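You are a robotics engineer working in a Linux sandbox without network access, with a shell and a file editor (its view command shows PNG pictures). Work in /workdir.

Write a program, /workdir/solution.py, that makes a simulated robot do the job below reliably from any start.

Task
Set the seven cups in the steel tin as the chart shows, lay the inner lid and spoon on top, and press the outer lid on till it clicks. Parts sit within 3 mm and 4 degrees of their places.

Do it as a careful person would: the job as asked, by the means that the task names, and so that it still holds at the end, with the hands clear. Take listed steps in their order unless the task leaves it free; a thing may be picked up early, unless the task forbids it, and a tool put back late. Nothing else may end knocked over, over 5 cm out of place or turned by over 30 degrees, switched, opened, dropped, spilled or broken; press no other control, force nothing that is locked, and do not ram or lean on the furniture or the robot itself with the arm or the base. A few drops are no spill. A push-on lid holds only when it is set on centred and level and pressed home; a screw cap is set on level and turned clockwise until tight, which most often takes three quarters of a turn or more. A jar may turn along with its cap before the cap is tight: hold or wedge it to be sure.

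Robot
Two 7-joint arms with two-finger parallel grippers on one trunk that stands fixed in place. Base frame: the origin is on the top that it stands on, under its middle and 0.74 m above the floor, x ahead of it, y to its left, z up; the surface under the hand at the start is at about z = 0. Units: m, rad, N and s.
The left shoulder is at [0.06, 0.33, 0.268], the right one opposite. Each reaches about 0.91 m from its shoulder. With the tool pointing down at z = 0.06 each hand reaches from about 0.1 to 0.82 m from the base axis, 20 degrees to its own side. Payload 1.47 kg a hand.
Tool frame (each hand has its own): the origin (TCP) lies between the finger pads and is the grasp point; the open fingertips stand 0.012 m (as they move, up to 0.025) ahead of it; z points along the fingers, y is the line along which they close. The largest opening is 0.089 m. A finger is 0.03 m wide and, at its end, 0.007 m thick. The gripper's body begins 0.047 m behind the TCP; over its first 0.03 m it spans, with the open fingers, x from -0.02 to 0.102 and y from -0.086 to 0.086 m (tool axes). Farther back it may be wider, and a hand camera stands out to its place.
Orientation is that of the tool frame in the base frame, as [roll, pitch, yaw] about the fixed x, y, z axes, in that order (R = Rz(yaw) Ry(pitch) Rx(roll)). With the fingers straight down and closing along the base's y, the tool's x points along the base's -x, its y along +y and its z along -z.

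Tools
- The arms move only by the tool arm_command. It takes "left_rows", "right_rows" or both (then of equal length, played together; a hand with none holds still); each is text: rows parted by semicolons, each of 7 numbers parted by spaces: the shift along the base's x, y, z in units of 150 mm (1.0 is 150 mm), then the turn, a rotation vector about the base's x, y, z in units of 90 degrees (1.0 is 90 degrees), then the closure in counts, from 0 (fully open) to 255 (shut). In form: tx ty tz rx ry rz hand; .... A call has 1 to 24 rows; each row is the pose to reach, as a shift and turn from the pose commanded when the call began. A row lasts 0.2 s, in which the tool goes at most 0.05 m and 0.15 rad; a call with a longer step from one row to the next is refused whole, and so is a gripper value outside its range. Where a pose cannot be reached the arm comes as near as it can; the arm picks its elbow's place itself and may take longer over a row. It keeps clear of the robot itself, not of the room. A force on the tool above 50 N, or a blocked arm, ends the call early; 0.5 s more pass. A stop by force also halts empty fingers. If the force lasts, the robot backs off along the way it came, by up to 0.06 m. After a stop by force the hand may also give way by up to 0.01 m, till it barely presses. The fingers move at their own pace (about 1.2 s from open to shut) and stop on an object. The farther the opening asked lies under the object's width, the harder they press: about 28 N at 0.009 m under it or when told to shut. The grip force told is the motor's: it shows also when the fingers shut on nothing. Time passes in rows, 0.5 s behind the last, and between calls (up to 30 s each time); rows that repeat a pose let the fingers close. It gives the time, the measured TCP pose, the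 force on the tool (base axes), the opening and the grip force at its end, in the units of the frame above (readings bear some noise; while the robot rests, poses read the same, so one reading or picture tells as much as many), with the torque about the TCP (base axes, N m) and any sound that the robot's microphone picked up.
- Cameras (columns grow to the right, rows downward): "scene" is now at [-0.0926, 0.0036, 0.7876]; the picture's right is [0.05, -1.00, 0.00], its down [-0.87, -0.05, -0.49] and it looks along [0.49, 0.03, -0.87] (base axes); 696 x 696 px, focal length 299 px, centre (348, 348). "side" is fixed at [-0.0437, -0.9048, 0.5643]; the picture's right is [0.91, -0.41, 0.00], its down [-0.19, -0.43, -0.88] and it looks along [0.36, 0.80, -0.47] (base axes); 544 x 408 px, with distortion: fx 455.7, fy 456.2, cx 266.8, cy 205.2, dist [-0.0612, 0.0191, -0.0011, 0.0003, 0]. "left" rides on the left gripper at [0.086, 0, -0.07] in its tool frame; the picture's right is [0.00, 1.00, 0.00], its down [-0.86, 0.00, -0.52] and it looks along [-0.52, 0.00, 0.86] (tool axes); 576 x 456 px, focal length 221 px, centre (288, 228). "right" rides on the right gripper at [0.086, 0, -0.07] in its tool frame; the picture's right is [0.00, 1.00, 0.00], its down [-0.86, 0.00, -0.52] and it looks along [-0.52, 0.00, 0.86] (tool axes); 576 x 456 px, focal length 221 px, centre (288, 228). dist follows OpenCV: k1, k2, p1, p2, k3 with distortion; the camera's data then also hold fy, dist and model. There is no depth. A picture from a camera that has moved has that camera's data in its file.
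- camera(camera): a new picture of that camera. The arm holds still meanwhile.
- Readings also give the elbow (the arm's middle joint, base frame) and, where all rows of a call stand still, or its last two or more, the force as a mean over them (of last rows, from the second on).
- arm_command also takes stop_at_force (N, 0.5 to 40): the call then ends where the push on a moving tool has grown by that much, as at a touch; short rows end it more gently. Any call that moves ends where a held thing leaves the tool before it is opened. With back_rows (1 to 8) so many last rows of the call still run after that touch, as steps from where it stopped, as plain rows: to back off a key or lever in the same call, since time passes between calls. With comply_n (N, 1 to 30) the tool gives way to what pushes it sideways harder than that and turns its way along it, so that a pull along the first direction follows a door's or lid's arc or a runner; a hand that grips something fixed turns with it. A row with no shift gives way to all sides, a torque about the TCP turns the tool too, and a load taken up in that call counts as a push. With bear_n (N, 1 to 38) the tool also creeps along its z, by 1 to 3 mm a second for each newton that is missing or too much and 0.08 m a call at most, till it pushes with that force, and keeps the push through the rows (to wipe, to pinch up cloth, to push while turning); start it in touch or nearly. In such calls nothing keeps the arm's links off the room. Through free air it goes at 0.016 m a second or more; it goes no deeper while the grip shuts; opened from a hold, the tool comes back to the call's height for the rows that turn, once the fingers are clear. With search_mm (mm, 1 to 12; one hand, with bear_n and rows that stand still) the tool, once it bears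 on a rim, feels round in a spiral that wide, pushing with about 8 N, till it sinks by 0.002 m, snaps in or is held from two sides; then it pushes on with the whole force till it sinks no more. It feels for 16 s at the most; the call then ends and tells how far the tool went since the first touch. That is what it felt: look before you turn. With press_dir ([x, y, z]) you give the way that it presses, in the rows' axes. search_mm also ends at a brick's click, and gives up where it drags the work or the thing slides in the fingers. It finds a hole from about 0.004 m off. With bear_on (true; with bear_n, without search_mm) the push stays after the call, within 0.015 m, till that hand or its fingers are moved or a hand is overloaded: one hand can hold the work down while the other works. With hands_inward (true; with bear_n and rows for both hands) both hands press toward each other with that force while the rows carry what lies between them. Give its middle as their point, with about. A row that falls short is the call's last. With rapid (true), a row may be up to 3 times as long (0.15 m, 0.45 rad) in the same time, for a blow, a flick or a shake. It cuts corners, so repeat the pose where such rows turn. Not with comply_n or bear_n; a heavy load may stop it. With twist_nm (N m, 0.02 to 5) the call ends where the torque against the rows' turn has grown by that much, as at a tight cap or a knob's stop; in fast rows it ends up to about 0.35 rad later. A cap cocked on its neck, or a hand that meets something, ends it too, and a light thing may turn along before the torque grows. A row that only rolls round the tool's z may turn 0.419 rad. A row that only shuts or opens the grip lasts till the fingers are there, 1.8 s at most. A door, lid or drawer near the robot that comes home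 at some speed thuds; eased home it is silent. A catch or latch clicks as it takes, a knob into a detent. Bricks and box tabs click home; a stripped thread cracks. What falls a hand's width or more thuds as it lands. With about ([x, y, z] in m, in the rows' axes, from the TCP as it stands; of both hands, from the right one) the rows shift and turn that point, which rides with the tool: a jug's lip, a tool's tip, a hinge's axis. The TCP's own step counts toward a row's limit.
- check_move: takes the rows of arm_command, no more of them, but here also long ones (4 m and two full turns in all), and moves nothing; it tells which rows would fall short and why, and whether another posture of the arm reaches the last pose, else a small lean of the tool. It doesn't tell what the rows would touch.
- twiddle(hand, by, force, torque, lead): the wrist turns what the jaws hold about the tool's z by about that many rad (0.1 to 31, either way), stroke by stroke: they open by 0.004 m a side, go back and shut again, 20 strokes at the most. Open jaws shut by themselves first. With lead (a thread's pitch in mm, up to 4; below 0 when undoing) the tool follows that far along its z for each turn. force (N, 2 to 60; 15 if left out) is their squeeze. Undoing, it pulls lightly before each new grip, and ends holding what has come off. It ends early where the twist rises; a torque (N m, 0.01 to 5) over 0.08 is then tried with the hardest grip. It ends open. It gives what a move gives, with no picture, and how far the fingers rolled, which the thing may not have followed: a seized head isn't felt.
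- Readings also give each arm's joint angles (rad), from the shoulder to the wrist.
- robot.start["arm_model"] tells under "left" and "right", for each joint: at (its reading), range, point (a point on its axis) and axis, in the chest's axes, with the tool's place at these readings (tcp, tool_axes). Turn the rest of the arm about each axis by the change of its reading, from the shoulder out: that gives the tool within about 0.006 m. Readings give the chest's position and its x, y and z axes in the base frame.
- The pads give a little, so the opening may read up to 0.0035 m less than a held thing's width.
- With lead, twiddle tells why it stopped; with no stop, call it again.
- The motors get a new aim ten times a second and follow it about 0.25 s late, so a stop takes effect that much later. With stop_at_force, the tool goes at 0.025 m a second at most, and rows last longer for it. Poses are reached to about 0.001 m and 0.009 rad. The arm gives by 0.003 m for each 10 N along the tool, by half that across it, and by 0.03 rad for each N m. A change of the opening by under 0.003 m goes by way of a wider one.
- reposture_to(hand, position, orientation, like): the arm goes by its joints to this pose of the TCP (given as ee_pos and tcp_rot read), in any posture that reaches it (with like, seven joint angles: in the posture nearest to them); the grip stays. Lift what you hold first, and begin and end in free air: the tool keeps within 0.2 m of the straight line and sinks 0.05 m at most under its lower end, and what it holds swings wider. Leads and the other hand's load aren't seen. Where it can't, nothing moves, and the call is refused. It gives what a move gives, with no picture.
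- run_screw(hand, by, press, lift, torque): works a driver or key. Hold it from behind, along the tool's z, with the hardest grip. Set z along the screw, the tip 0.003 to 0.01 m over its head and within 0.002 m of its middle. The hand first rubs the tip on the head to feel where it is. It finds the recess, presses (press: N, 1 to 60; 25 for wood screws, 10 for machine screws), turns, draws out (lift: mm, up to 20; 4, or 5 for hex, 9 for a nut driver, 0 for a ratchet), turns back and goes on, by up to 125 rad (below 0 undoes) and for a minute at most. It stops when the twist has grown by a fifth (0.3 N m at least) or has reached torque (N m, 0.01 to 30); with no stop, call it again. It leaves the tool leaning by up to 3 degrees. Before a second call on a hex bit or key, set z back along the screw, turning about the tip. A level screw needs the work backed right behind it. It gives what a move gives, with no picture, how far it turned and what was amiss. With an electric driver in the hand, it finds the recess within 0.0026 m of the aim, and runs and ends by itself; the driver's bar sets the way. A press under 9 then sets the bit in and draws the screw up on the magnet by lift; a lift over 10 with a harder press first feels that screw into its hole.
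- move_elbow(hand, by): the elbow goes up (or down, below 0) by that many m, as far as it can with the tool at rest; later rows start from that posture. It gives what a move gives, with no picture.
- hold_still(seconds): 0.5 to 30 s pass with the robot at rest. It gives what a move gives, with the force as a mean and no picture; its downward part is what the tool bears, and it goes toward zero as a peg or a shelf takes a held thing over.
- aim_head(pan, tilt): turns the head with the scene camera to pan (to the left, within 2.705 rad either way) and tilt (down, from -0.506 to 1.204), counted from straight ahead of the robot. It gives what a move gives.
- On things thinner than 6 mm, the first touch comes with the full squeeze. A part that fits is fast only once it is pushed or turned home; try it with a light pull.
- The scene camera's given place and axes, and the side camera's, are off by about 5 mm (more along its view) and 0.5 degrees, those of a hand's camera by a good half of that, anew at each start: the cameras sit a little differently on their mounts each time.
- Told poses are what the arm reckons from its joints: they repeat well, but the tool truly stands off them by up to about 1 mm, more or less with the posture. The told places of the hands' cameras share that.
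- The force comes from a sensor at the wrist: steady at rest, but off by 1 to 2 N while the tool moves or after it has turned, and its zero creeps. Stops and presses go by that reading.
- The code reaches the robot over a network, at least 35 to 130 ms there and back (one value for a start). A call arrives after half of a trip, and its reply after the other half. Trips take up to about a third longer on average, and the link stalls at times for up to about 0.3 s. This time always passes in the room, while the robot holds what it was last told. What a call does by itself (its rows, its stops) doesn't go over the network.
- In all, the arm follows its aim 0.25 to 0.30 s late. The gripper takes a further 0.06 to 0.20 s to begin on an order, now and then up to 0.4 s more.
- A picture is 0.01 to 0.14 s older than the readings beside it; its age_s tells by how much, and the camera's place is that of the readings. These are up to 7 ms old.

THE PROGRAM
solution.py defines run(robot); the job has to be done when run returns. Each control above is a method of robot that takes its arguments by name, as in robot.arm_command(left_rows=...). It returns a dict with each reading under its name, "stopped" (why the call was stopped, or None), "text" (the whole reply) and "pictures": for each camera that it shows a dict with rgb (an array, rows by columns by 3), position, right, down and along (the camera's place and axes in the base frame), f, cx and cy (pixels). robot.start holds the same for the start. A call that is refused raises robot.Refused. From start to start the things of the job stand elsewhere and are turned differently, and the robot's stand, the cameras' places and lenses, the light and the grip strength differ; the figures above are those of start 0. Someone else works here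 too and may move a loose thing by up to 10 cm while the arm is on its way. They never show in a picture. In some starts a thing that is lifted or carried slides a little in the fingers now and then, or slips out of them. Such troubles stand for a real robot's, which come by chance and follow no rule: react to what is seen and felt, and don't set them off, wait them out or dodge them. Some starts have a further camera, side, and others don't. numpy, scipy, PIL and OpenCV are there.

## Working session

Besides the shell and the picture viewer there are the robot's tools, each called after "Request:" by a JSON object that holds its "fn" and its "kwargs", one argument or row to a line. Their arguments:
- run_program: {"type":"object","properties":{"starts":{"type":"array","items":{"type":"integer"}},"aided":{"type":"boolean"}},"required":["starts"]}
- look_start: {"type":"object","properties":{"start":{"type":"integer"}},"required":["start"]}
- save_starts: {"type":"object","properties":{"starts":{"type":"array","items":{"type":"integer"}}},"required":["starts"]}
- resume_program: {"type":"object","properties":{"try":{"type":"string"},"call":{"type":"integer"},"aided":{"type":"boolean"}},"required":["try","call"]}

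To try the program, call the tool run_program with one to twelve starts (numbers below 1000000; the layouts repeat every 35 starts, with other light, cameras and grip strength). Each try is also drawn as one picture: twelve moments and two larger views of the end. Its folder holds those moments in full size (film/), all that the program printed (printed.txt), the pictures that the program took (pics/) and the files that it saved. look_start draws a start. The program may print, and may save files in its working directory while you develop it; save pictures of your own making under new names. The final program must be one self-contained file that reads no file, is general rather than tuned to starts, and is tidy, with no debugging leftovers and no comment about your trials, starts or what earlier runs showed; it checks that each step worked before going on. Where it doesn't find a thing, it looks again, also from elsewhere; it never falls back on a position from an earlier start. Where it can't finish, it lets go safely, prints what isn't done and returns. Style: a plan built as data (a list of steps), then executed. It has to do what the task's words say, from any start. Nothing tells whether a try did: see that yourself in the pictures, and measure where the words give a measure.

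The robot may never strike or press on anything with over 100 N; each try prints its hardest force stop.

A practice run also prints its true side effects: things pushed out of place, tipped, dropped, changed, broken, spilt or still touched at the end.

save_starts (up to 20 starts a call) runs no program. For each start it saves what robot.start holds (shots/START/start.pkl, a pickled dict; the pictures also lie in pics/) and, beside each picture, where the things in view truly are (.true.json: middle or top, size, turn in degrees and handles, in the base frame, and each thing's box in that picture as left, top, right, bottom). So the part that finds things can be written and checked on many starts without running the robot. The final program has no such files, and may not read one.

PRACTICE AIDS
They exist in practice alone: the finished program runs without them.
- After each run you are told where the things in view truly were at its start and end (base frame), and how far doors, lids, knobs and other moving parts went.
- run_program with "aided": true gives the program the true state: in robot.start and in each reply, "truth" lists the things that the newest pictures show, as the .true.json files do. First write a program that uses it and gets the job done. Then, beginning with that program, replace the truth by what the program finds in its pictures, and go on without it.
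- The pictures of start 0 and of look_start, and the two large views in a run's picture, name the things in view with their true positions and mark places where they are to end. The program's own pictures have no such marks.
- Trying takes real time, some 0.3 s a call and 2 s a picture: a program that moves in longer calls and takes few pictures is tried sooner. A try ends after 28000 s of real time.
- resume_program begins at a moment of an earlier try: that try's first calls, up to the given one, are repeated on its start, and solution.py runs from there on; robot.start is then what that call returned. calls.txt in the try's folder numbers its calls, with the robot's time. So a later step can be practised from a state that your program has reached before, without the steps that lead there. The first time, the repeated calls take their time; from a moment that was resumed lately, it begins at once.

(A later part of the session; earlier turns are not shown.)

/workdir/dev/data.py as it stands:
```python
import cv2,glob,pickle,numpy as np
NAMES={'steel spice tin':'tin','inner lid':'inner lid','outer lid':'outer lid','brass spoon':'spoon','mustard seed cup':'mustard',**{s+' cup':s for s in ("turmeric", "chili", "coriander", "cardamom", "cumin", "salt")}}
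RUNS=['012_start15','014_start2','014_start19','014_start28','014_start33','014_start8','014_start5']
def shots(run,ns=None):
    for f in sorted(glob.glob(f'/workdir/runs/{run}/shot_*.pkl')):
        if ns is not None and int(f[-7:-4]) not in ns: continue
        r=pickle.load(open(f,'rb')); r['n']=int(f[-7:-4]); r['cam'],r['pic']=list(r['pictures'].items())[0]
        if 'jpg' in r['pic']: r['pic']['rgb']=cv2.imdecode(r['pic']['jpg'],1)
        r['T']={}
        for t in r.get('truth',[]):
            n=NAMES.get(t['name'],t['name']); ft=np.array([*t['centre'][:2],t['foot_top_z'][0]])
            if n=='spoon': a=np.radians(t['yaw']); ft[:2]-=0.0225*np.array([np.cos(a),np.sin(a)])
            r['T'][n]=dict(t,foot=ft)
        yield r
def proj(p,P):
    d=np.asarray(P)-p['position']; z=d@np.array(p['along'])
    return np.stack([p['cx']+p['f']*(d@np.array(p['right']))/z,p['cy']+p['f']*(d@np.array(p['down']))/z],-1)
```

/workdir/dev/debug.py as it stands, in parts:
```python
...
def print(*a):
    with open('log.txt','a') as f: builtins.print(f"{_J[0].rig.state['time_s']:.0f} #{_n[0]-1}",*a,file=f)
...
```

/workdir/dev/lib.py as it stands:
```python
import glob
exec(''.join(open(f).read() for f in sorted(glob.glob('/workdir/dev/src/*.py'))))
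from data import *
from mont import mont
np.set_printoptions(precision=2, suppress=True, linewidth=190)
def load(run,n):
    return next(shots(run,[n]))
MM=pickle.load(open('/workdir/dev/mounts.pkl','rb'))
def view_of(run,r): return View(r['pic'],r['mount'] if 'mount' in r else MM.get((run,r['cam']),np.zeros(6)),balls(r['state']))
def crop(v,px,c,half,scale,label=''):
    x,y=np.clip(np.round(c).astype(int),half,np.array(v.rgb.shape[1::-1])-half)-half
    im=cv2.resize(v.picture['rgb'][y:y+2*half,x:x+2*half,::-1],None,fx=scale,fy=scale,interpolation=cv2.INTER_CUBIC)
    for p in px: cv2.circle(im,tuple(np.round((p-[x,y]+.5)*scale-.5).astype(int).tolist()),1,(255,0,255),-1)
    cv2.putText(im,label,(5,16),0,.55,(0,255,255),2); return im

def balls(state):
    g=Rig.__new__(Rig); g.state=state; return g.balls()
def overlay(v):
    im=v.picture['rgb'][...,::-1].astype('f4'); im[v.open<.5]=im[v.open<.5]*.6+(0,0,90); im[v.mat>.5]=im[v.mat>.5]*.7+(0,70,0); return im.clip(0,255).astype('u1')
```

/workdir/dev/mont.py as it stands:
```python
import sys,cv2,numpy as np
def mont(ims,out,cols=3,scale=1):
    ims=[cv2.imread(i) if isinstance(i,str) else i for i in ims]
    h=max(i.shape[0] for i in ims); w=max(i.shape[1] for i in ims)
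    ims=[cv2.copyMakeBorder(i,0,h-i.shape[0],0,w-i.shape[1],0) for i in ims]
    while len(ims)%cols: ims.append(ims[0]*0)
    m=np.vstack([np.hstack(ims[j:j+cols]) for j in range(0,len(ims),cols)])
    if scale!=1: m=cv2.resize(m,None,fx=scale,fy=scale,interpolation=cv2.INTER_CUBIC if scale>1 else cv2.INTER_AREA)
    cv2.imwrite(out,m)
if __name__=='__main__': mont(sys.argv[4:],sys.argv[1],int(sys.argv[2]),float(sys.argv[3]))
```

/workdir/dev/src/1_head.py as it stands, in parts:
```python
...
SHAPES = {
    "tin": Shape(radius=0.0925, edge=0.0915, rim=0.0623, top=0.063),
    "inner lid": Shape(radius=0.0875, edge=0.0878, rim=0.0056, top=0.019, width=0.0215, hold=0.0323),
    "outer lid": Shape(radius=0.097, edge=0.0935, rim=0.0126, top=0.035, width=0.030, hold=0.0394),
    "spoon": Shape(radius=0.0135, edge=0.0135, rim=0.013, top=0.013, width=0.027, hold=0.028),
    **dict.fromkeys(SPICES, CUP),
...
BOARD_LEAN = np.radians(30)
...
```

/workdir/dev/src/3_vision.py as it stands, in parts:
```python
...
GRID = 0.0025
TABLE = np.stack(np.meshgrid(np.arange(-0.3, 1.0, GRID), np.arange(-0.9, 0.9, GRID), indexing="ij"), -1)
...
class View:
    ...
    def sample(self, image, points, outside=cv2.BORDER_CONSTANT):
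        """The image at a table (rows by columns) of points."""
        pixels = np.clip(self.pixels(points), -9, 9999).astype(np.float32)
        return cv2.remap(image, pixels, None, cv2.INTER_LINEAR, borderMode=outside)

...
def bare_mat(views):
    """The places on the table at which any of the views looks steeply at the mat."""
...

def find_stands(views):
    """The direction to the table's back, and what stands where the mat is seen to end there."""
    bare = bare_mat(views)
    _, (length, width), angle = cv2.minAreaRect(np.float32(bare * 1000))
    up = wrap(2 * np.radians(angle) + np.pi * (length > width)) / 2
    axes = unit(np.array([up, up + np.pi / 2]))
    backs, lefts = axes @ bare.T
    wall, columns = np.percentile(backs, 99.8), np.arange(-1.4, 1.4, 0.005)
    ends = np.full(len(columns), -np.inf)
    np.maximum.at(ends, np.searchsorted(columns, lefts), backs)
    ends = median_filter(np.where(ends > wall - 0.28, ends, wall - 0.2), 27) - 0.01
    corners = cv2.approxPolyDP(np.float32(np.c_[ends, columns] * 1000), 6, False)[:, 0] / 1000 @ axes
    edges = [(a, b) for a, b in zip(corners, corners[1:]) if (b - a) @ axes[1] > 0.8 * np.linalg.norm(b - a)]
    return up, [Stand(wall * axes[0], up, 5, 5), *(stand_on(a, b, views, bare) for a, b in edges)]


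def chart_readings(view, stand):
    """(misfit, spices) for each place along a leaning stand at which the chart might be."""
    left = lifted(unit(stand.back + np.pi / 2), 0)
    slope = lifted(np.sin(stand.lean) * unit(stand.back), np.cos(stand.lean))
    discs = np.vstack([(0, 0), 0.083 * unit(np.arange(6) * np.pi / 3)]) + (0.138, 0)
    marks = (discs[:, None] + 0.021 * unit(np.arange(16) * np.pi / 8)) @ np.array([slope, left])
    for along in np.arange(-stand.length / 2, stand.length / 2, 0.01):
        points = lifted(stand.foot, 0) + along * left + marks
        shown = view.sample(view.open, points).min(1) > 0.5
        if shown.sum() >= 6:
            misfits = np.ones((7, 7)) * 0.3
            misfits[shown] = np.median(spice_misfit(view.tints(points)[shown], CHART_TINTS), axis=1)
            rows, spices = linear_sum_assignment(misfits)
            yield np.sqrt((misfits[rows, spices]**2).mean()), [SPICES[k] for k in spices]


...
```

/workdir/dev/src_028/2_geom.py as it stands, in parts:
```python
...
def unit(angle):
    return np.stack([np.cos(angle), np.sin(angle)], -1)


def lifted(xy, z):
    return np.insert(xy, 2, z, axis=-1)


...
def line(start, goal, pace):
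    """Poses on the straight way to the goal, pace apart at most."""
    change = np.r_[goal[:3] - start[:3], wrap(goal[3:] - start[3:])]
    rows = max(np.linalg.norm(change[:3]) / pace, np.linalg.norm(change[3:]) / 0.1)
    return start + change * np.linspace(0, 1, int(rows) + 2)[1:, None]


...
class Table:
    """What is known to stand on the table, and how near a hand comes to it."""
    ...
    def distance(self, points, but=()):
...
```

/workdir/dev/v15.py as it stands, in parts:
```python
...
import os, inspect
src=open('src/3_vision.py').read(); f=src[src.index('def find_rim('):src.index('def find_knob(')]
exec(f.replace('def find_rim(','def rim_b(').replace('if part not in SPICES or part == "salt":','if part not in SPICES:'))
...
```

View /workdir/view/a.png

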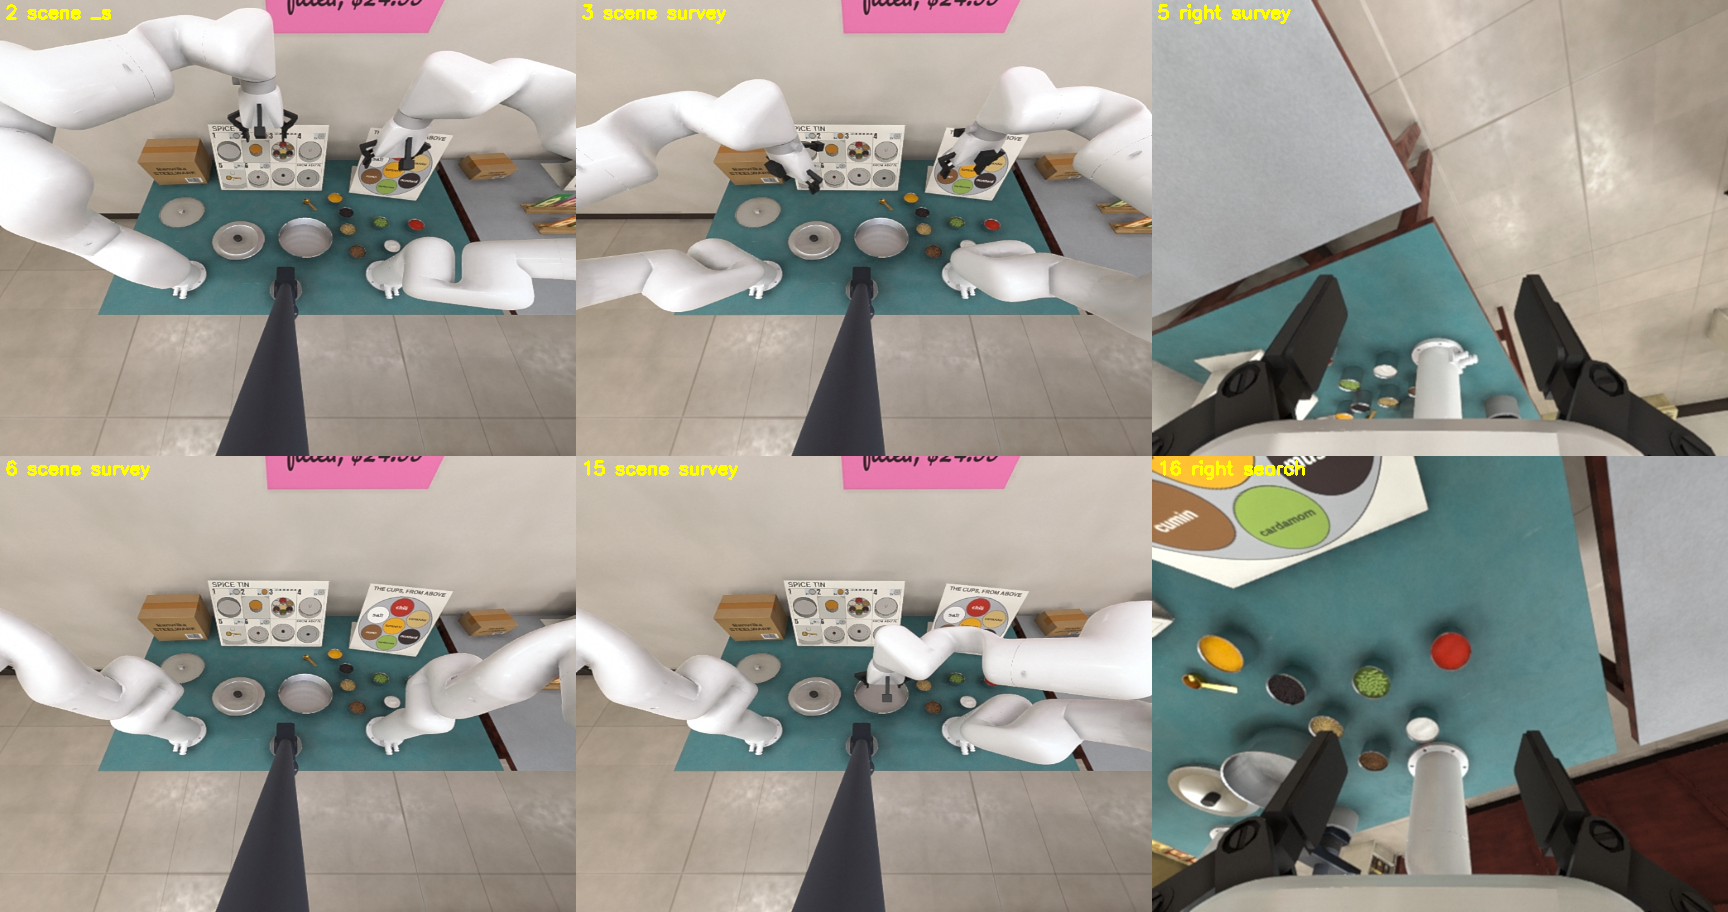

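```bash
cd /workdir/dev; cat > st_eval.py <<'EOF'
from lib import *
import os,sys
runs=[os.path.basename(p) for p in sorted(glob.glob('/workdir/runs/02[678]*')+glob.glob('/workdir/runs/03[03]*'))]
if len(sys.argv)>1: runs=sys.argv[1:]
for run in runs:
    R=list(shots(run,[0,1,2,3,4,5,6,15]))
    if len(R)<7: continue
    T={}
    for r in R[::-1]: T.update(r['T'])
    V=[view_of(run,r) for r in R if r['where'] in('survey','_s')]
    bare=bare_mat(V)
    up,st=find_stands(V)
    wall=np.linalg.norm(st[0].foot)
    rd=[(x[0],x[1],k) for v in V for k,s in enumerate(st) if s.lean for x in chart_readings(v,s)]
    m=min(rd,default=(9,None,0))
    o=f"{run} {int(run.split('start')[1])%35} up {np.degrees(up):.1f} wall {wall:.3f} misfit {m[0]:.3f} {m[1]==list(('turmeric','chili','salt','cumin','cardamom','mustard','coriander'))}"
    for n in('spice chart','leaflet'):
        t=T.get(n)
        if t: o+=f" | {n[:5]} {wall-np.array(t['centre'][:2])@unit(up):.3f} yaw {t['yaw']-np.degrees(up):.0f}"
    print(o)
    if len(sys.argv)>1:
        for s in st: print('   ',s.foot,round(np.degrees(s.back),1),round(s.length,3),s.lean)
        print(T['spice chart'],T['leaflet'])
EOF
./py st_eval.py 033_start196; ./py st_eval.py
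```

```text
033_start196 21 up 0.0 wall 0.735 misfit 0.346 False | spice 0.175 yaw -101 | leafl 0.132 yaw -91
    [0.74 0.  ] 0.0 5 0.0
    [ 0.52 -1.07] -0.0 0.817 0.5235987755982988
    [ 0.56 -0.65] 0.0 0.105 0.5235987755982988
    [ 0.52 -0.51] 0.0 0.217 0.5235987755982988
    [ 0.71 -0.44] -2.0 0.246 0.5235987755982988
    [ 0.73 -0.22] 2.5 0.39 0.5235987755982988
    [0.51 0.07] -0.4 0.482 0.5235987755982988
    [0.55 0.44] 0.5 0.31 0.0
    [0.52 1.02] -0.0 0.907 0.5235987755982988
{'name': 'spice chart', 'centre': [0.56, -0.412, 0.133], 'size': [0.27, 0.193, 0.265], 'yaw': -101.0, 'tilt': 0, 'foot_top_z': [0.0, 0.265], 'foot': array([ 0.56, -0.41,  0.  ])} {'name': 'leaflet', 'centre': [0.603, 0.062, 0.133], 'size': [0.42, 0.193, 0.265], 'yaw': -91.0, 'tilt': 0, 'foot_top_z': [0.0, 0.265], 'foot': array([0.6 , 0.06, 0.  ])}
026_start146 6 up -0.2 wall 0.715 misfit 0.036 True | spice 0.104 yaw -90 | leafl 0.097 yaw -90
026_start147 7 up 0.0 wall 0.720 misfit 0.038 True | spice 0.106 yaw -90 | leafl 0.124 yaw -92
026_start148 8 up -0.5 wall 0.733 misfit 0.044 True | spice 0.142 yaw -86 | leafl 0.152 yaw -85
026_start149 9 up 0.4 wall 0.667 misfit 0.031 True | spice 0.123 yaw -91 | leafl 0.106 yaw -90
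026_start150 10 up -0.3 wall 0.734 misfit 0.045 True | spice 0.123 yaw -90 | leafl 0.121 yaw -89
026_start151 11 up 0.0 wall 0.725 misfit 0.041 True | spice 0.116 yaw -90 | leafl 0.111 yaw -91
026_start152 12 up -0.2 wall 0.717 misfit 0.035 True | spice 0.105 yaw -90 | leafl 0.121 yaw -89
026_start153 13 up 0.0 wall 0.720 misfit 0.051 True | spice 0.105 yaw -91 | leafl 0.113 yaw -89
026_start154 14 up 0.3 wall 0.716 misfit 0.053 True | spice 0.107 yaw -92 | leafl 0.107 yaw -90
026_start155 15 up 0.0 wall 0.675 misfit 0.033 True | spice 0.116 yaw -90 | leafl 0.133 yaw -91
026_start156 16 up -0.1 wall 0.718 misfit 0.030 True | spice 0.117 yaw -92 | leafl 0.120 yaw -89
026_start157 17 up 0.6 wall 0.709 misfit 0.035 True | spice 0.101 yaw -91 | leafl 0.095 yaw -91
027_start158 18 up 0.2 wall 0.720 misfit 0.044 True | spice 0.111 yaw -90 | leafl 0.111 yaw -90
027_start159 19 up -44.6 wall 0.572 misfit 0.040 True | spice 0.109 yaw -89 | leafl 0.112 yaw -88
027_start160 20 up -0.3 wall 0.718 misfit 0.048 True | spice 0.107 yaw -90 | leafl 0.105 yaw -91
027_start161 21 up 0.1 wall 0.712 misfit 0.052 True | spice 0.153 yaw -101 | leafl 0.108 yaw -91
027_start162 22 up -0.3 wall 0.678 misfit 0.042 True | spice 0.142 yaw -90 | leafl 0.109 yaw -90
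027_start163 23 up 0.0 wall 0.735 misfit 0.048 True | spice 0.123 yaw -90 | leafl 0.121 yaw -89
027_start164 24 up -0.2 wall 0.722 misfit 0.044 True | spice 0.112 yaw -91 | leafl 0.113 yaw -90
027_start165 25 up 0.2 wall 0.720 misfit 0.044 True | spice 0.112 yaw -90 | leafl 0.110 yaw -91
027_start166 26 up 0.3 wall 0.732 misfit 0.040 True | spice 0.132 yaw -90 | leafl 0.127 yaw -94
027_start167 27 up 0.0 wall 0.720 misfit 0.032 True | spice 0.110 yaw -91 | leafl 0.111 yaw -90
027_start168 28 up 0.0 wall 0.725 misfit 0.033 True | spice 0.122 yaw -91 | leafl 0.126 yaw -86
027_start169 29 up -0.3 wall 0.720 misfit 0.044 True | spice 0.110 yaw -90 | leafl 0.108 yaw -89
028_start170 30 up 0.4 wall 0.719 misfit 0.040 True | spice 0.109 yaw -90 | leafl 0.109 yaw -90
028_start171 31 up -0.3 wall 0.661 misfit 0.029 True | spice 0.099 yaw -91 | leafl 0.125 yaw -96
028_start172 32 up -0.5 wall 0.717 misfit 0.036 True | spice 0.106 yaw -89 | leafl 0.116 yaw -89
028_start173 33 up 0.0 wall 0.680 misfit 0.048 True | spice 0.123 yaw -93 | leafl 0.130 yaw -91
028_start174 34 up -0.6 wall 0.692 misfit 0.037 True | spice 0.089 yaw -90 | leafl 0.080 yaw -89
028_start175 0 up -0.3 wall 0.713 misfit 0.044 True | spice 0.115 yaw -85 | leafl 0.105 yaw -90
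028_start176 1 up -0.5 wall 0.722 misfit 0.037 True | spice 0.116 yaw -86 | leafl 0.110 yaw -87
028_start177 2 up 0.0 wall 0.708 misfit 0.048 True | spice 0.102 yaw -90 | leafl 0.094 yaw -90
028_start178 3 up -0.2 wall 0.720 misfit 0.029 True | spice 0.110 yaw -90 | leafl 0.116 yaw -87
028_start179 4 up 0.1 wall 0.709 misfit 0.028 True | spice 0.100 yaw -90 | leafl 0.098 yaw -89
028_start180 5 up 0.4 wall 0.709 misfit 0.036 True | spice 0.095 yaw -90 | leafl 0.091 yaw -90
028_start183 8 up 0.0 wall 0.710 misfit 0.035 True | spice 0.124 yaw -87 | leafl 0.129 yaw -86
030_start170 30 up 0.4 wall 0.719 misfit 0.045 True | spice 0.109 yaw -90 | leafl 0.109 yaw -90
030_start177 2 up 0.0 wall 0.708 misfit 0.048 True | spice 0.102 yaw -90 | leafl 0.094 yaw -90
030_start180 5 up 0.2 wall 0.711 misfit 0.038 True | spice 0.095 yaw -90 | leafl 0.093 yaw -90
030_start184 9 up 0.0 wall 0.685 misfit 0.038 True | spice 0.139 yaw -91 | leafl 0.125 yaw -90
030_start185 10 up -0.3 wall 0.724 misfit 0.057 True | spice 0.113 yaw -90 | leafl 0.111 yaw -89
030_start186 11 up 0.0 wall 0.723 misfit 0.051 True | spice 0.114 yaw -90 | leafl 0.109 yaw -91
030_start187 12 up 0.2 wall 0.727 misfit 0.041 True | spice 0.117 yaw -90 | leafl 0.130 yaw -89
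030_start188 13 up 0.2 wall 0.717 misfit 0.049 True | spice 0.103 yaw -91 | leafl 0.110 yaw -89
030_start189 14 up -0.1 wall 0.720 misfit 0.047 True | spice 0.107 yaw -92 | leafl 0.110 yaw -90
030_start190 15 up 0.6 wall 0.660 misfit 0.028 True | spice 0.104 yaw -91 | leafl 0.116 yaw -92
030_start191 16 up 0.1 wall 0.722 misfit 0.039 True | spice 0.123 yaw -92 | leafl 0.124 yaw -89
030_start192 17 up 0.0 wall 0.718 misfit 0.031 True | spice 0.109 yaw -90 | leafl 0.107 yaw -90
033_start186 11 up 0.0 wall 0.723 misfit 0.053 True | spice 0.114 yaw -90 | leafl 0.109 yaw -91
033_start187 12 up 0.2 wall 0.727 misfit 0.043 True | spice 0.117 yaw -90 | leafl 0.130 yaw -89
033_start190 15 up 0.6 wall 0.660 misfit 0.029 True | spice 0.104 yaw -91 | leafl 0.116 yaw -92
033_start193 18 up 0.0 wall 0.720 misfit 0.042 True | spice 0.110 yaw -90 | leafl 0.112 yaw -90
033_start194 19 up -44.9 wall 0.573 misfit 0.039 True | spice 0.110 yaw -89 | leafl 0.116 yaw -88
033_start195 20 up 0.0 wall 0.723 misfit 0.038 True | spice 0.114 yaw -90 | leafl 0.110 yaw -91
033_start196 21 up 0.0 wall 0.735 misfit 0.346 False | spice 0.175 yaw -101 | leafl 0.132 yaw -91
033_start197 22 up 0.0 wall 0.678 misfit 0.059 True | spice 0.144 yaw -90 | leafl 0.109 yaw -90
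033_start198 23 up -0.1 wall 0.728 misfit 0.054 True | spice 0.115 yaw -90 | leafl 0.114 yaw -89
033_start199 24 up 0.3 wall 0.704 misfit 0.028 True | spice 0.097 yaw -91 | leafl 0.095 yaw -90
033_start200 25 up 0.2 wall 0.714 misfit 0.039 True | spice 0.105 yaw -90 | leafl 0.103 yaw -91
033_start201 26 up -0.2 wall 0.725 misfit 0.039 True | spice 0.122 yaw -90 | leafl 0.122 yaw -94
```

```bash
cd /workdir/dev; cat > st_eval2.py <<'EOF'
from lib import *
import os,sys
src=open('src/3_vision.py').read(); f=src[src.index('def find_stands('):src.index('def chart_readings(')]
exec(f.replace('def find_stands(views','def fs(views,lim').replace('wall - 0.28','wall - lim'))
runs=[os.path.basename(p) for p in sorted(glob.glob('/workdir/runs/02[678]*')+glob.glob('/workdir/runs/03[03]*'))]
def front(t):
    a=np.radians(t['yaw']+90); c=np.array(t['centre'][:2])-t['size'][1]/2*unit(a)
    return c+np.linspace(-.5,.5,9)[:,None]*t['size'][0]*unit(a+np.pi/2),a
for run in runs:
    R=list(shots(run,[0,1,2,3,4,5,6,15]))
    if len(R)<7: continue
    T={}
    for r in R[::-1]: T.update(r['T'])
    V=[view_of(run,r) for r in R if r['where'] in('survey','_s')]
    o=run; res=[]
    for lim in(.28,.34):
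      for VV in (V[:3],V[:7],V):
        up,st=fs(VV,lim); t=Table(); t.stands=st; t.drums=lambda but:[]
        worst=-1
        for n in('spice chart','leaflet'):
            p,a=front(T[n]); P=np.vstack([lifted(p+z*np.tan(BOARD_LEAN)*unit(a),z) for z in(0.0,.12,.24)])
            worst=max(worst,t.distance(P).max())
        near=min(t.distance(T[n]['foot'][None]*[1,1,0])[0]-SHAPES[n].radius for n in SHAPES if n in T)
        res.append((round(worst*1000),round(near*1000)))
    if res[:3]!=res[3:] or max(r[0] for r in res[1:3])>8: print(run,res[:3],res[3:])
EOF
./py st_eval2.py
```

```text
026_start148 [(15, 23), (15, 23), (15, 23)] [(15, 23), (15, 23), (15, 23)]
027_start161 [(72, 21), (75, 21), (75, 21)] [(72, 21), (75, 21), (75, 21)]
027_start166 [(6, 18), (9, 12), (9, 12)] [(6, 18), (9, 12), (9, 12)]
028_start176 [(15, 16), (14, 16), (14, 16)] [(15, 16), (14, 16), (14, 16)]
033_start196 [(108, 26), (108, 30), (111, 30)] [(108, 26), (108, 30), (111, 30)]
```

```bash
cd /workdir/dev; cat > st_plot.py <<'EOF'
from lib import *
import sys
ims=[]
for run in sys.argv[1:]:
    R=list(shots(run,[0,1,2,3,4,5,6,15])); T={}
    for r in R[::-1]: T.update(r['T'])
    V=[view_of(run,r) for r in R if r['where'] in('survey','_s')]
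    bare=bare_mat(V); up,st=find_stands(V)
    top=V[6].sample(V[6].rgb,lifted(TABLE,0))[...,::-1].copy()
    ij=np.round((bare-TABLE[0,0])/GRID).astype(int); top[ij[:,0],ij[:,1]]*=(.6,1.5,.6)
    im=cv2.resize(top.clip(0,255).astype('u1'),None,fx=2,fy=2)
    px=lambda p:tuple(np.round((np.array(p)-TABLE[0,0])[::-1]/GRID*2).astype(int).tolist())
    for s in st:
        d=unit(s.back+np.pi/2)*s.length/2; cv2.line(im,px(s.foot-d),px(s.foot+d),(255,0,255) if s.lean else (0,0,255),2)
    for n in('spice chart','leaflet'):
        t=T[n]; a=np.radians(t['yaw']+90); c=np.array(t['centre'][:2])-t['size'][1]/2*unit(a); d=t['size'][0]/2*unit(a+np.pi/2)
        cv2.line(im,px(c-d),px(c+d),(0,255,255),1)
    ims.append(im[::-1,::-1][100:700])
cv2.imwrite('../view/a.png',np.vstack(ims))
EOF
./py st_plot.py 033_start196 027_start161
```

```text
(no output)
```

View /workdir/view/a.png

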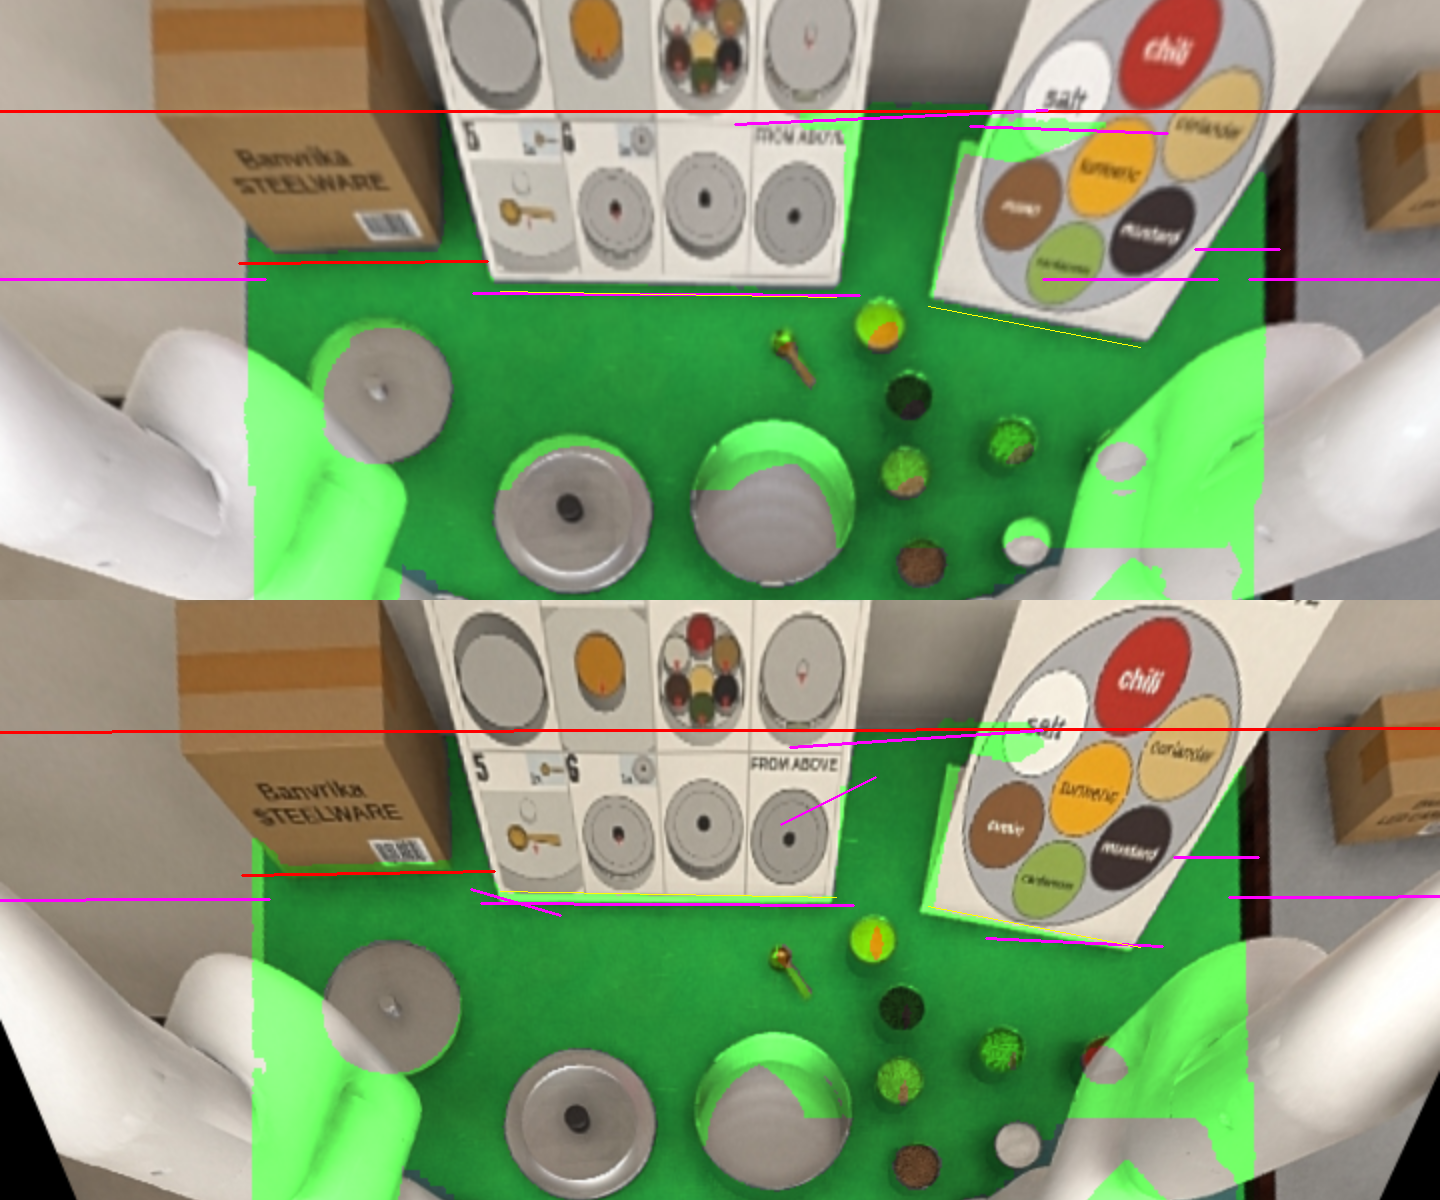

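```bash
cd /workdir/dev; cp -r src src_033; python3 - <<'EOF'
p='src/3_vision.py'; s=open(p).read()
old=s[s.index("    wall, columns = np.percentile"):s.index("    corners = cv2.approxPolyDP")]
new='''    wall, cell = np.percentile(backs, 99.8), 0.005
    rows, columns = wall + np.arange(-0.32, 0.03, cell), np.arange(-1.4, 1.4, cell)
    mat = np.histogram2d(backs, lefts, (np.r_[rows[0] - cell, rows], np.r_[columns[0] - cell, columns]))[0] > 0
    # The mat ends at its first long gap, for it may show again behind a board.
    last = [mat[k] & ~mat[k + 1:k + 21].any(0) for k in range(len(rows))]
    ends = median_filter(np.where(np.any(last, 0), rows[np.argmax(last, 0)], wall - 0.2), 27) - 0.012
'''
s=s.replace(old,new); open(p,'w').write(s)
EOF
cat > st_eval2.py <<'EOF'
from lib import *
import os,sys
src=open('src_033/3_vision.py').read(); f=src[src.index('def find_stands('):src.index('def chart_readings(')]
exec(f.replace('def find_stands(views','def old(views'))
runs=[os.path.basename(p) for p in sorted(glob.glob('/workdir/runs/02[678]*')+glob.glob('/workdir/runs/03[03]*'))]
def front(t):
    a=np.radians(t['yaw']+90); c=np.array(t['centre'][:2])-t['size'][1]/2*unit(a)
    return c+np.linspace(-.5,.5,9)[:,None]*t['size'][0]*unit(a+np.pi/2),a
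for run in runs:
    R=list(shots(run,[0,1,2,3,4,5,6,15]))
    if len(R)<7: continue
    T={}
    for r in R[::-1]: T.update(r['T'])
    V=[view_of(run,r) for r in R if r['where'] in('survey','_s')]
    o=run; res=[]
    for fs in(old,find_stands):
      for VV in (V[:3],V[:7],V):
        up,st=fs(VV); t=Table(); t.stands=st; t.drums=lambda but:[]
        worst=-1
        for n in('spice chart','leaflet'):
            p,a=front(T[n]); P=np.vstack([lifted(p+z*np.tan(BOARD_LEAN)*unit(a),z) for z in(0.0,.12,.24)])
            worst=max(worst,t.distance(P).max())
        near=min(t.distance(T[n]['foot'][None]*[1,1,0])[0]-SHAPES[n].radius for n in SHAPES if n in T)
        res.append((round(worst*1000),round(near*1000)))
    m=min((x[0] for v in V for s in st if s.lean for x in chart_readings(v,s)),default=9)
    print(run,res[:3],res[3:],round(m,3),sum(s.lean==0 for s in st)-1,len(st))
EOF
./py st_eval2.py
```

```text
026_start146 [(-9, 9), (-9, 6), (-9, 6)] [(-8, 9), (-8, 7), (-8, 7)] 0.035 1 9
026_start147 [(-2, 38), (-2, 38), (-2, 38)] [(-4, 38), (-4, 39), (-4, 39)] 0.036 1 8
026_start148 [(15, 23), (15, 23), (15, 23)] [(2, 22), (2, 22), (2, 22)] 0.045 1 8
026_start149 [(-6, 10), (-6, 10), (-6, 10)] [(-7, 11), (-7, 9), (-7, 9)] 0.034 1 9
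026_start150 [(4, 29), (4, 29), (4, 29)] [(4, 29), (5, 29), (5, 29)] 0.045 1 8
026_start151 [(2, 25), (-2, 25), (-2, 25)] [(2, 21), (-2, 23), (-2, 23)] 0.042 1 9
026_start152 [(-6, 19), (-6, 19), (-6, 19)] [(-8, 16), (-7, 20), (-7, 20)] 0.034 1 9
026_start153 [(-7, 20), (-7, 20), (-7, 20)] [(-9, 18), (-7, 20), (-7, 20)] 0.05 1 10
026_start154 [(-4, 14), (-4, 14), (-4, 14)] [(-3, 14), (-2, 15), (-2, 15)] 0.045 1 8
026_start155 [(-6, 13), (-6, 13), (-6, 13)] [(-8, 11), (-8, 11), (-8, 11)] 0.033 1 10
026_start156 [(-4, 25), (-4, 25), (-4, 25)] [(-6, 23), (-1, 25), (-1, 25)] 0.03 1 9
026_start157 [(-4, 26), (-4, 26), (-4, 26)] [(-5, 25), (0, 23), (0, 23)] 0.034 1 7
027_start158 [(-6, 60), (-6, 60), (-6, 60)] [(-4, 61), (-4, 61), (-4, 61)] 0.044 1 9
027_start159 [(-7, 7), (-8, 8), (-8, 8)] [(-7, 5), (-7, 6), (-6, 6)] 0.038 2 12
027_start160 [(-9, 21), (-9, 21), (-9, 21)] [(-5, 21), (-7, 23), (-7, 23)] 0.046 1 8
027_start161 [(72, 21), (75, 21), (75, 21)] [(5, 18), (3, 24), (3, 23)] 0.05 1 12
027_start162 [(-4, 17), (-4, 17), (-4, 17)] [(-6, 15), (-5, 16), (-5, 16)] 0.043 1 8
027_start163 [(4, 30), (8, 30), (8, 30)] [(3, 32), (6, 30), (6, 30)] 0.049 1 9
027_start164 [(4, 23), (-2, 24), (-2, 24)] [(2, 23), (1, 24), (1, 24)] 0.049 1 7
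027_start165 [(-3, 28), (-3, 28), (-3, 28)] [(-4, 26), (-4, 26), (-3, 28)] 0.044 1 6
027_start166 [(6, 18), (9, 12), (9, 12)] [(4, 1), (6, 11), (8, 12)] 0.04 1 12
027_start167 [(-5, 9), (-5, 9), (-5, 9)] [(-5, 4), (-5, 4), (-5, 4)] 0.034 1 9
027_start168 [(-5, 17), (-4, 17), (-4, 17)] [(-4, 18), (-3, 7), (-3, 7)] 0.033 1 13
027_start169 [(-9, 8), (-5, 9), (-5, 9)] [(-8, 6), (-7, 8), (-7, 8)] 0.044 1 6
028_start170 [(-5, 9), (-4, 10), (-4, 10)] [(-4, 9), (-4, 9), (-4, 9)] 0.041 1 8
028_start171 [(-5, 2), (-5, 2), (-5, 2)] [(-4, 5), (-4, 5), (-4, 5)] 0.029 1 9
028_start172 [(-7, 21), (-6, 21), (-6, 21)] [(-8, 22), (-5, 22), (-5, 22)] 0.037 1 8
028_start173 [(0, 25), (1, 24), (1, 30)] [(-2, 26), (0, 22), (0, 27)] 0.05 1 9
028_start174 [(-8, 12), (-8, 12), (-8, 12)] [(-10, 11), (-9, 13), (-9, 13)] 0.039 1 10
028_start175 [(-3, 6), (-2, 19), (-2, 19)] [(-2, 6), (-3, 19), (-3, 19)] 0.045 1 8
028_start176 [(15, 16), (14, 16), (14, 16)] [(-2, 14), (-2, 14), (-2, 14)] 0.037 1 9
028_start177 [(-6, 13), (-6, 13), (-6, 13)] [(-6, 13), (-6, 13), (-6, 13)] 0.045 2 9
028_start178 [(-1, 43), (-1, 43), (-1, 43)] [(0, 47), (-2, 34), (-2, 34)] 0.027 1 9
028_start179 [(-6, 18), (-6, 18), (-6, 18)] [(-10, 14), (-5, 20), (-5, 20)] 0.027 1 8
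028_start180 [(-2, 63), (-3, 62), (-3, 62)] [(-1, 64), (-4, 62), (-4, 62)] 0.036 1 8
028_start183 [(-4, 14), (-4, 14), (-4, 14)] [(-6, 15), (-6, 15), (-6, 15)] 0.035 1 8
030_start170 [(-5, 9), (-4, 10), (-4, 10)] [(-4, 9), (-4, 9), (-4, 9)] 0.044 1 8
030_start177 [(-6, 13), (-6, 13), (-6, 13)] [(-6, 13), (-6, 13), (-6, 13)] 0.045 2 9
030_start180 [(-2, 63), (-3, 62), (-2, 63)] [(-1, 64), (-3, 62), (-3, 62)] 0.037 1 7
030_start184 [(3, 19), (2, 19), (2, 19)] [(3, 19), (1, 19), (1, 19)] 0.039 1 9
030_start185 [(-6, 19), (-6, 19), (-6, 19)] [(-6, 17), (-4, 18), (-4, 18)] 0.057 1 8
030_start186 [(-3, 25), (-3, 25), (-3, 25)] [(-4, 26), (-3, 26), (-3, 26)] 0.051 1 8
030_start187 [(-1, 23), (-1, 23), (-1, 23)] [(-4, 23), (-2, 25), (-2, 25)] 0.042 1 9
030_start188 [(-7, 18), (-8, 17), (-8, 17)] [(-9, 18), (-7, 18), (-7, 18)] 0.046 1 9
030_start189 [(-7, 13), (-7, 13), (-7, 13)] [(-7, 12), (-7, 12), (-7, 12)] 0.047 1 11
030_start190 [(-9, 8), (-9, 8), (-9, 8)] [(-8, 9), (-7, 8), (-7, 8)] 0.028 1 9
030_start191 [(-7, 20), (-5, 21), (-5, 21)] [(-7, 20), (-5, 20), (-5, 20)] 0.039 1 8
030_start192 [(-8, 20), (-8, 20), (-8, 20)] [(-6, 18), (-8, 20), (-8, 20)] 0.03 1 8
033_start186 [(-3, 25), (-3, 25), (-3, 25)] [(-4, 26), (-3, 26), (-3, 26)] 0.052 1 7
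033_start187 [(-1, 23), (-1, 23), (-1, 23)] [(-4, 23), (-2, 25), (-2, 25)] 0.043 1 9
033_start190 [(-9, 8), (-9, 8), (-9, 8)] [(-8, 9), (-7, 8), (-7, 8)] 0.028 1 9
033_start193 [(-5, 61), (-5, 61), (-5, 61)] [(-3, 62), (-5, 60), (-5, 60)] 0.042 1 8
033_start194 [(0, 4), (2, 13), (2, 13)] [(-4, 9), (-2, 11), (-2, 11)] 0.04 1 11
033_start195 [(-4, 26), (-3, 28), (-3, 28)] [(-2, 26), (-4, 24), (-4, 24)] 0.037 1 9
033_start196 [(108, 26), (108, 30), (111, 30)] [(0, 25), (0, 25), (9, 25)] 0.106 1 10
033_start197 [(0, 21), (2, 21), (2, 21)] [(-1, 21), (-2, 21), (-2, 21)] 0.059 1 8
033_start198 [(-1, 28), (-1, 28), (-1, 28)] [(0, 29), (-2, 29), (-2, 29)] 0.051 1 9
033_start199 [(-11, 17), (-10, 17), (-10, 17)] [(-11, 16), (-9, 15), (-9, 15)] 0.028 1 7
033_start200 [(-4, 23), (-6, 23), (-6, 23)] [(-6, 23), (-3, 22), (-3, 22)] 0.039 1 6
033_start201 [(-1, 14), (-1, 14), (-1, 14)] [(-2, 11), (-2, 11), (-2, 11)] 0.039 1 9
```

```bash
cd /workdir/dev; sed -i 's/ims.append(im\[::-1,::-1\]\[100:700\])/ims.append(im[::-1,::-1][150:560])/' st_plot.py; ./py st_plot.py 033_start196 027_start168 027_start167
```

```text
(no output)
```

View /workdir/view/a.png

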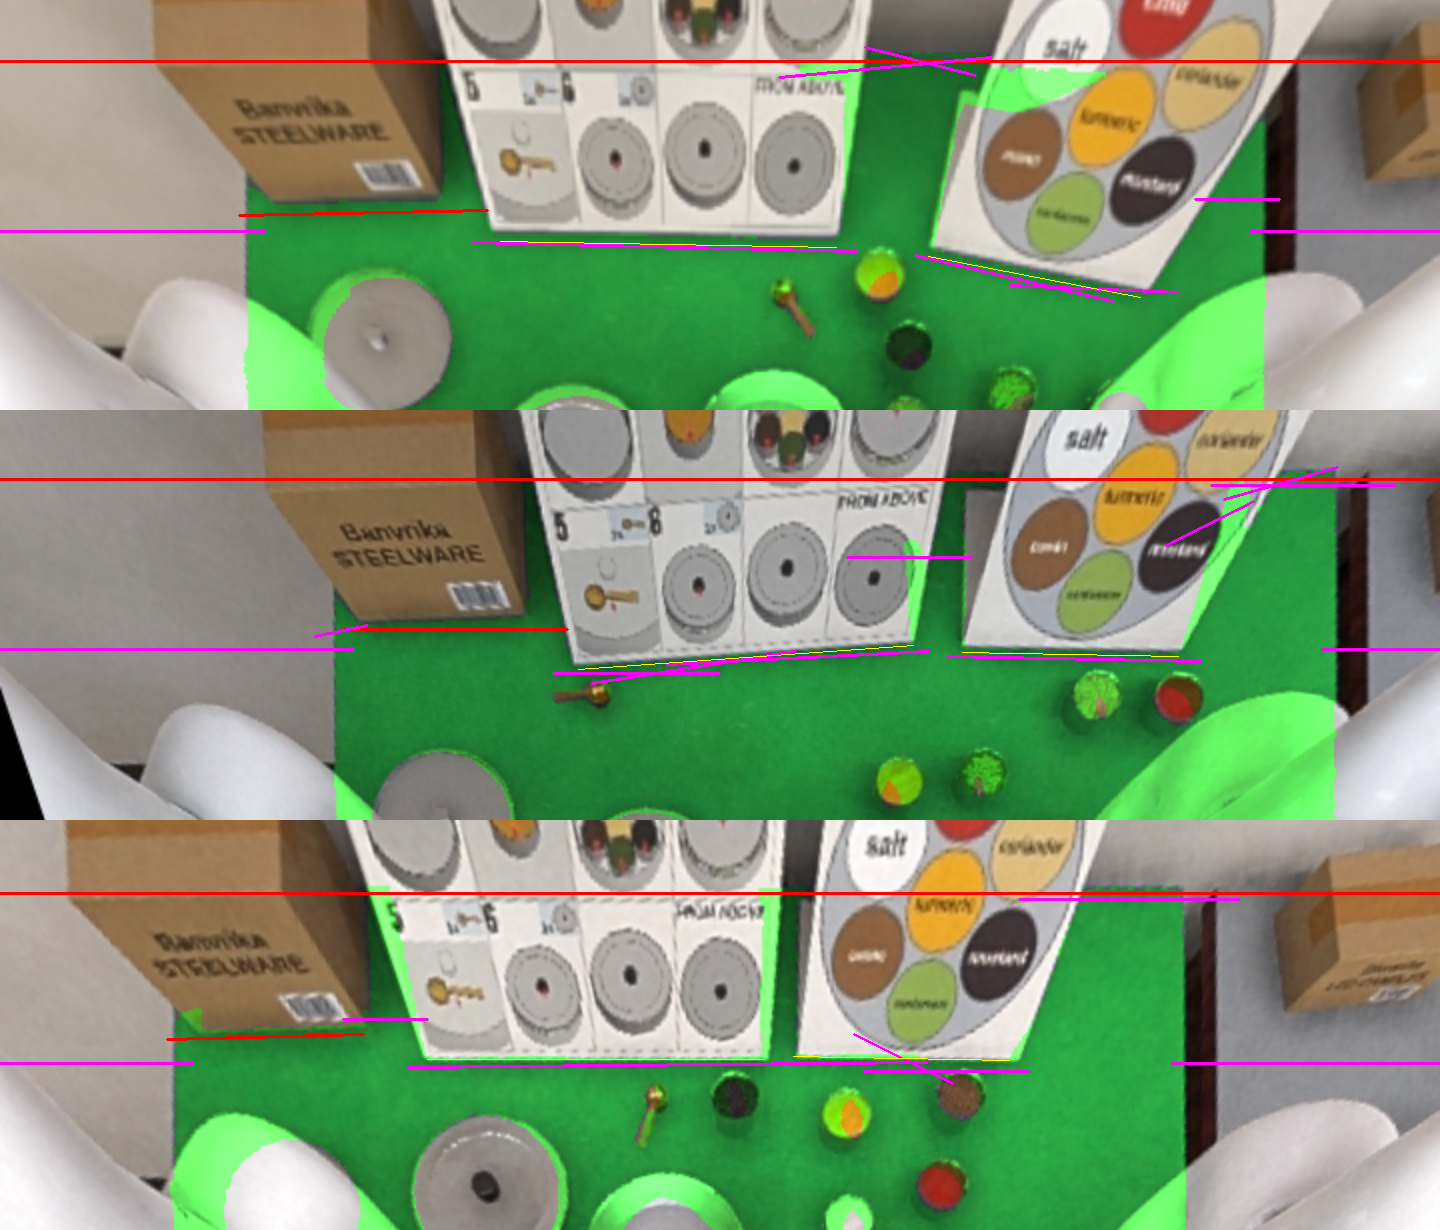

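```bash
cd /workdir/dev; python3 - <<'EOF'
p='src/3_vision.py'; s=open(p).read()
old=s[s.index("    wall, cell = np.percentile"):s.index("    corners = cv2.approxPolyDP")]
new='''    wall, columns = np.percentile(backs, 99.8), np.arange(-1.4, 1.4, 0.005)
    ends = np.full(len(columns), wall - 0.2)
    for k, left in enumerate(columns):      # the mat ends at its first long gap; it may show again behind a board
        strip = np.sort(backs[(lefts <= left) & (lefts > left - 0.005) & (backs > wall - 0.32)])
        if len(strip):
            ends[k] = strip[np.diff(strip, append=np.inf) > 0.1][0]
    ends = median_filter(ends, 27) - 0.01
'''
s=s.replace(old,new); open(p,'w').write(s)
EOF
sed -i 's/    print(run,res\[:3\],res\[3:\]/    if np.abs(np.array(res[:3])-res[3:]).max()>2 or m>.07: print(run,res[:3],res[3:]/' st_eval2.py; ./py st_eval2.py; ./py st_plot.py 033_start196 027_start161 027_start167
```

```text
026_start148 [(15, 23), (15, 23), (15, 23)] [(2, 22), (2, 22), (2, 22)] 0.045 1 8
027_start160 [(-9, 21), (-9, 21), (-9, 21)] [(-5, 23), (-9, 21), (-9, 21)] 0.048 1 8
027_start161 [(72, 21), (75, 21), (75, 21)] [(2, 19), (5, 19), (5, 19)] 0.05 1 11
027_start163 [(4, 30), (8, 30), (8, 30)] [(4, 30), (2, 30), (2, 30)] 0.05 0 9
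027_start166 [(6, 18), (9, 12), (9, 12)] [(8, 12), (8, 13), (8, 12)] 0.04 1 10
027_start168 [(-5, 17), (-4, 17), (-4, 17)] [(-5, 17), (-5, 13), (-5, 13)] 0.034 1 9
028_start176 [(15, 16), (14, 16), (14, 16)] [(-3, 16), (-3, 15), (-3, 15)] 0.038 1 8
028_start178 [(-1, 43), (-1, 43), (-1, 43)] [(-1, 46), (-1, 46), (-1, 46)] 0.028 1 8
030_start185 [(-6, 19), (-6, 19), (-6, 19)] [(-6, 17), (-3, 23), (-3, 23)] 0.053 1 9
033_start194 [(0, 4), (2, 13), (2, 13)] [(-3, 4), (-3, 13), (-3, 13)] 0.04 1 11
033_start196 [(108, 26), (108, 30), (111, 30)] [(-2, 27), (-2, 27), (-2, 27)] 0.079 1 10
```

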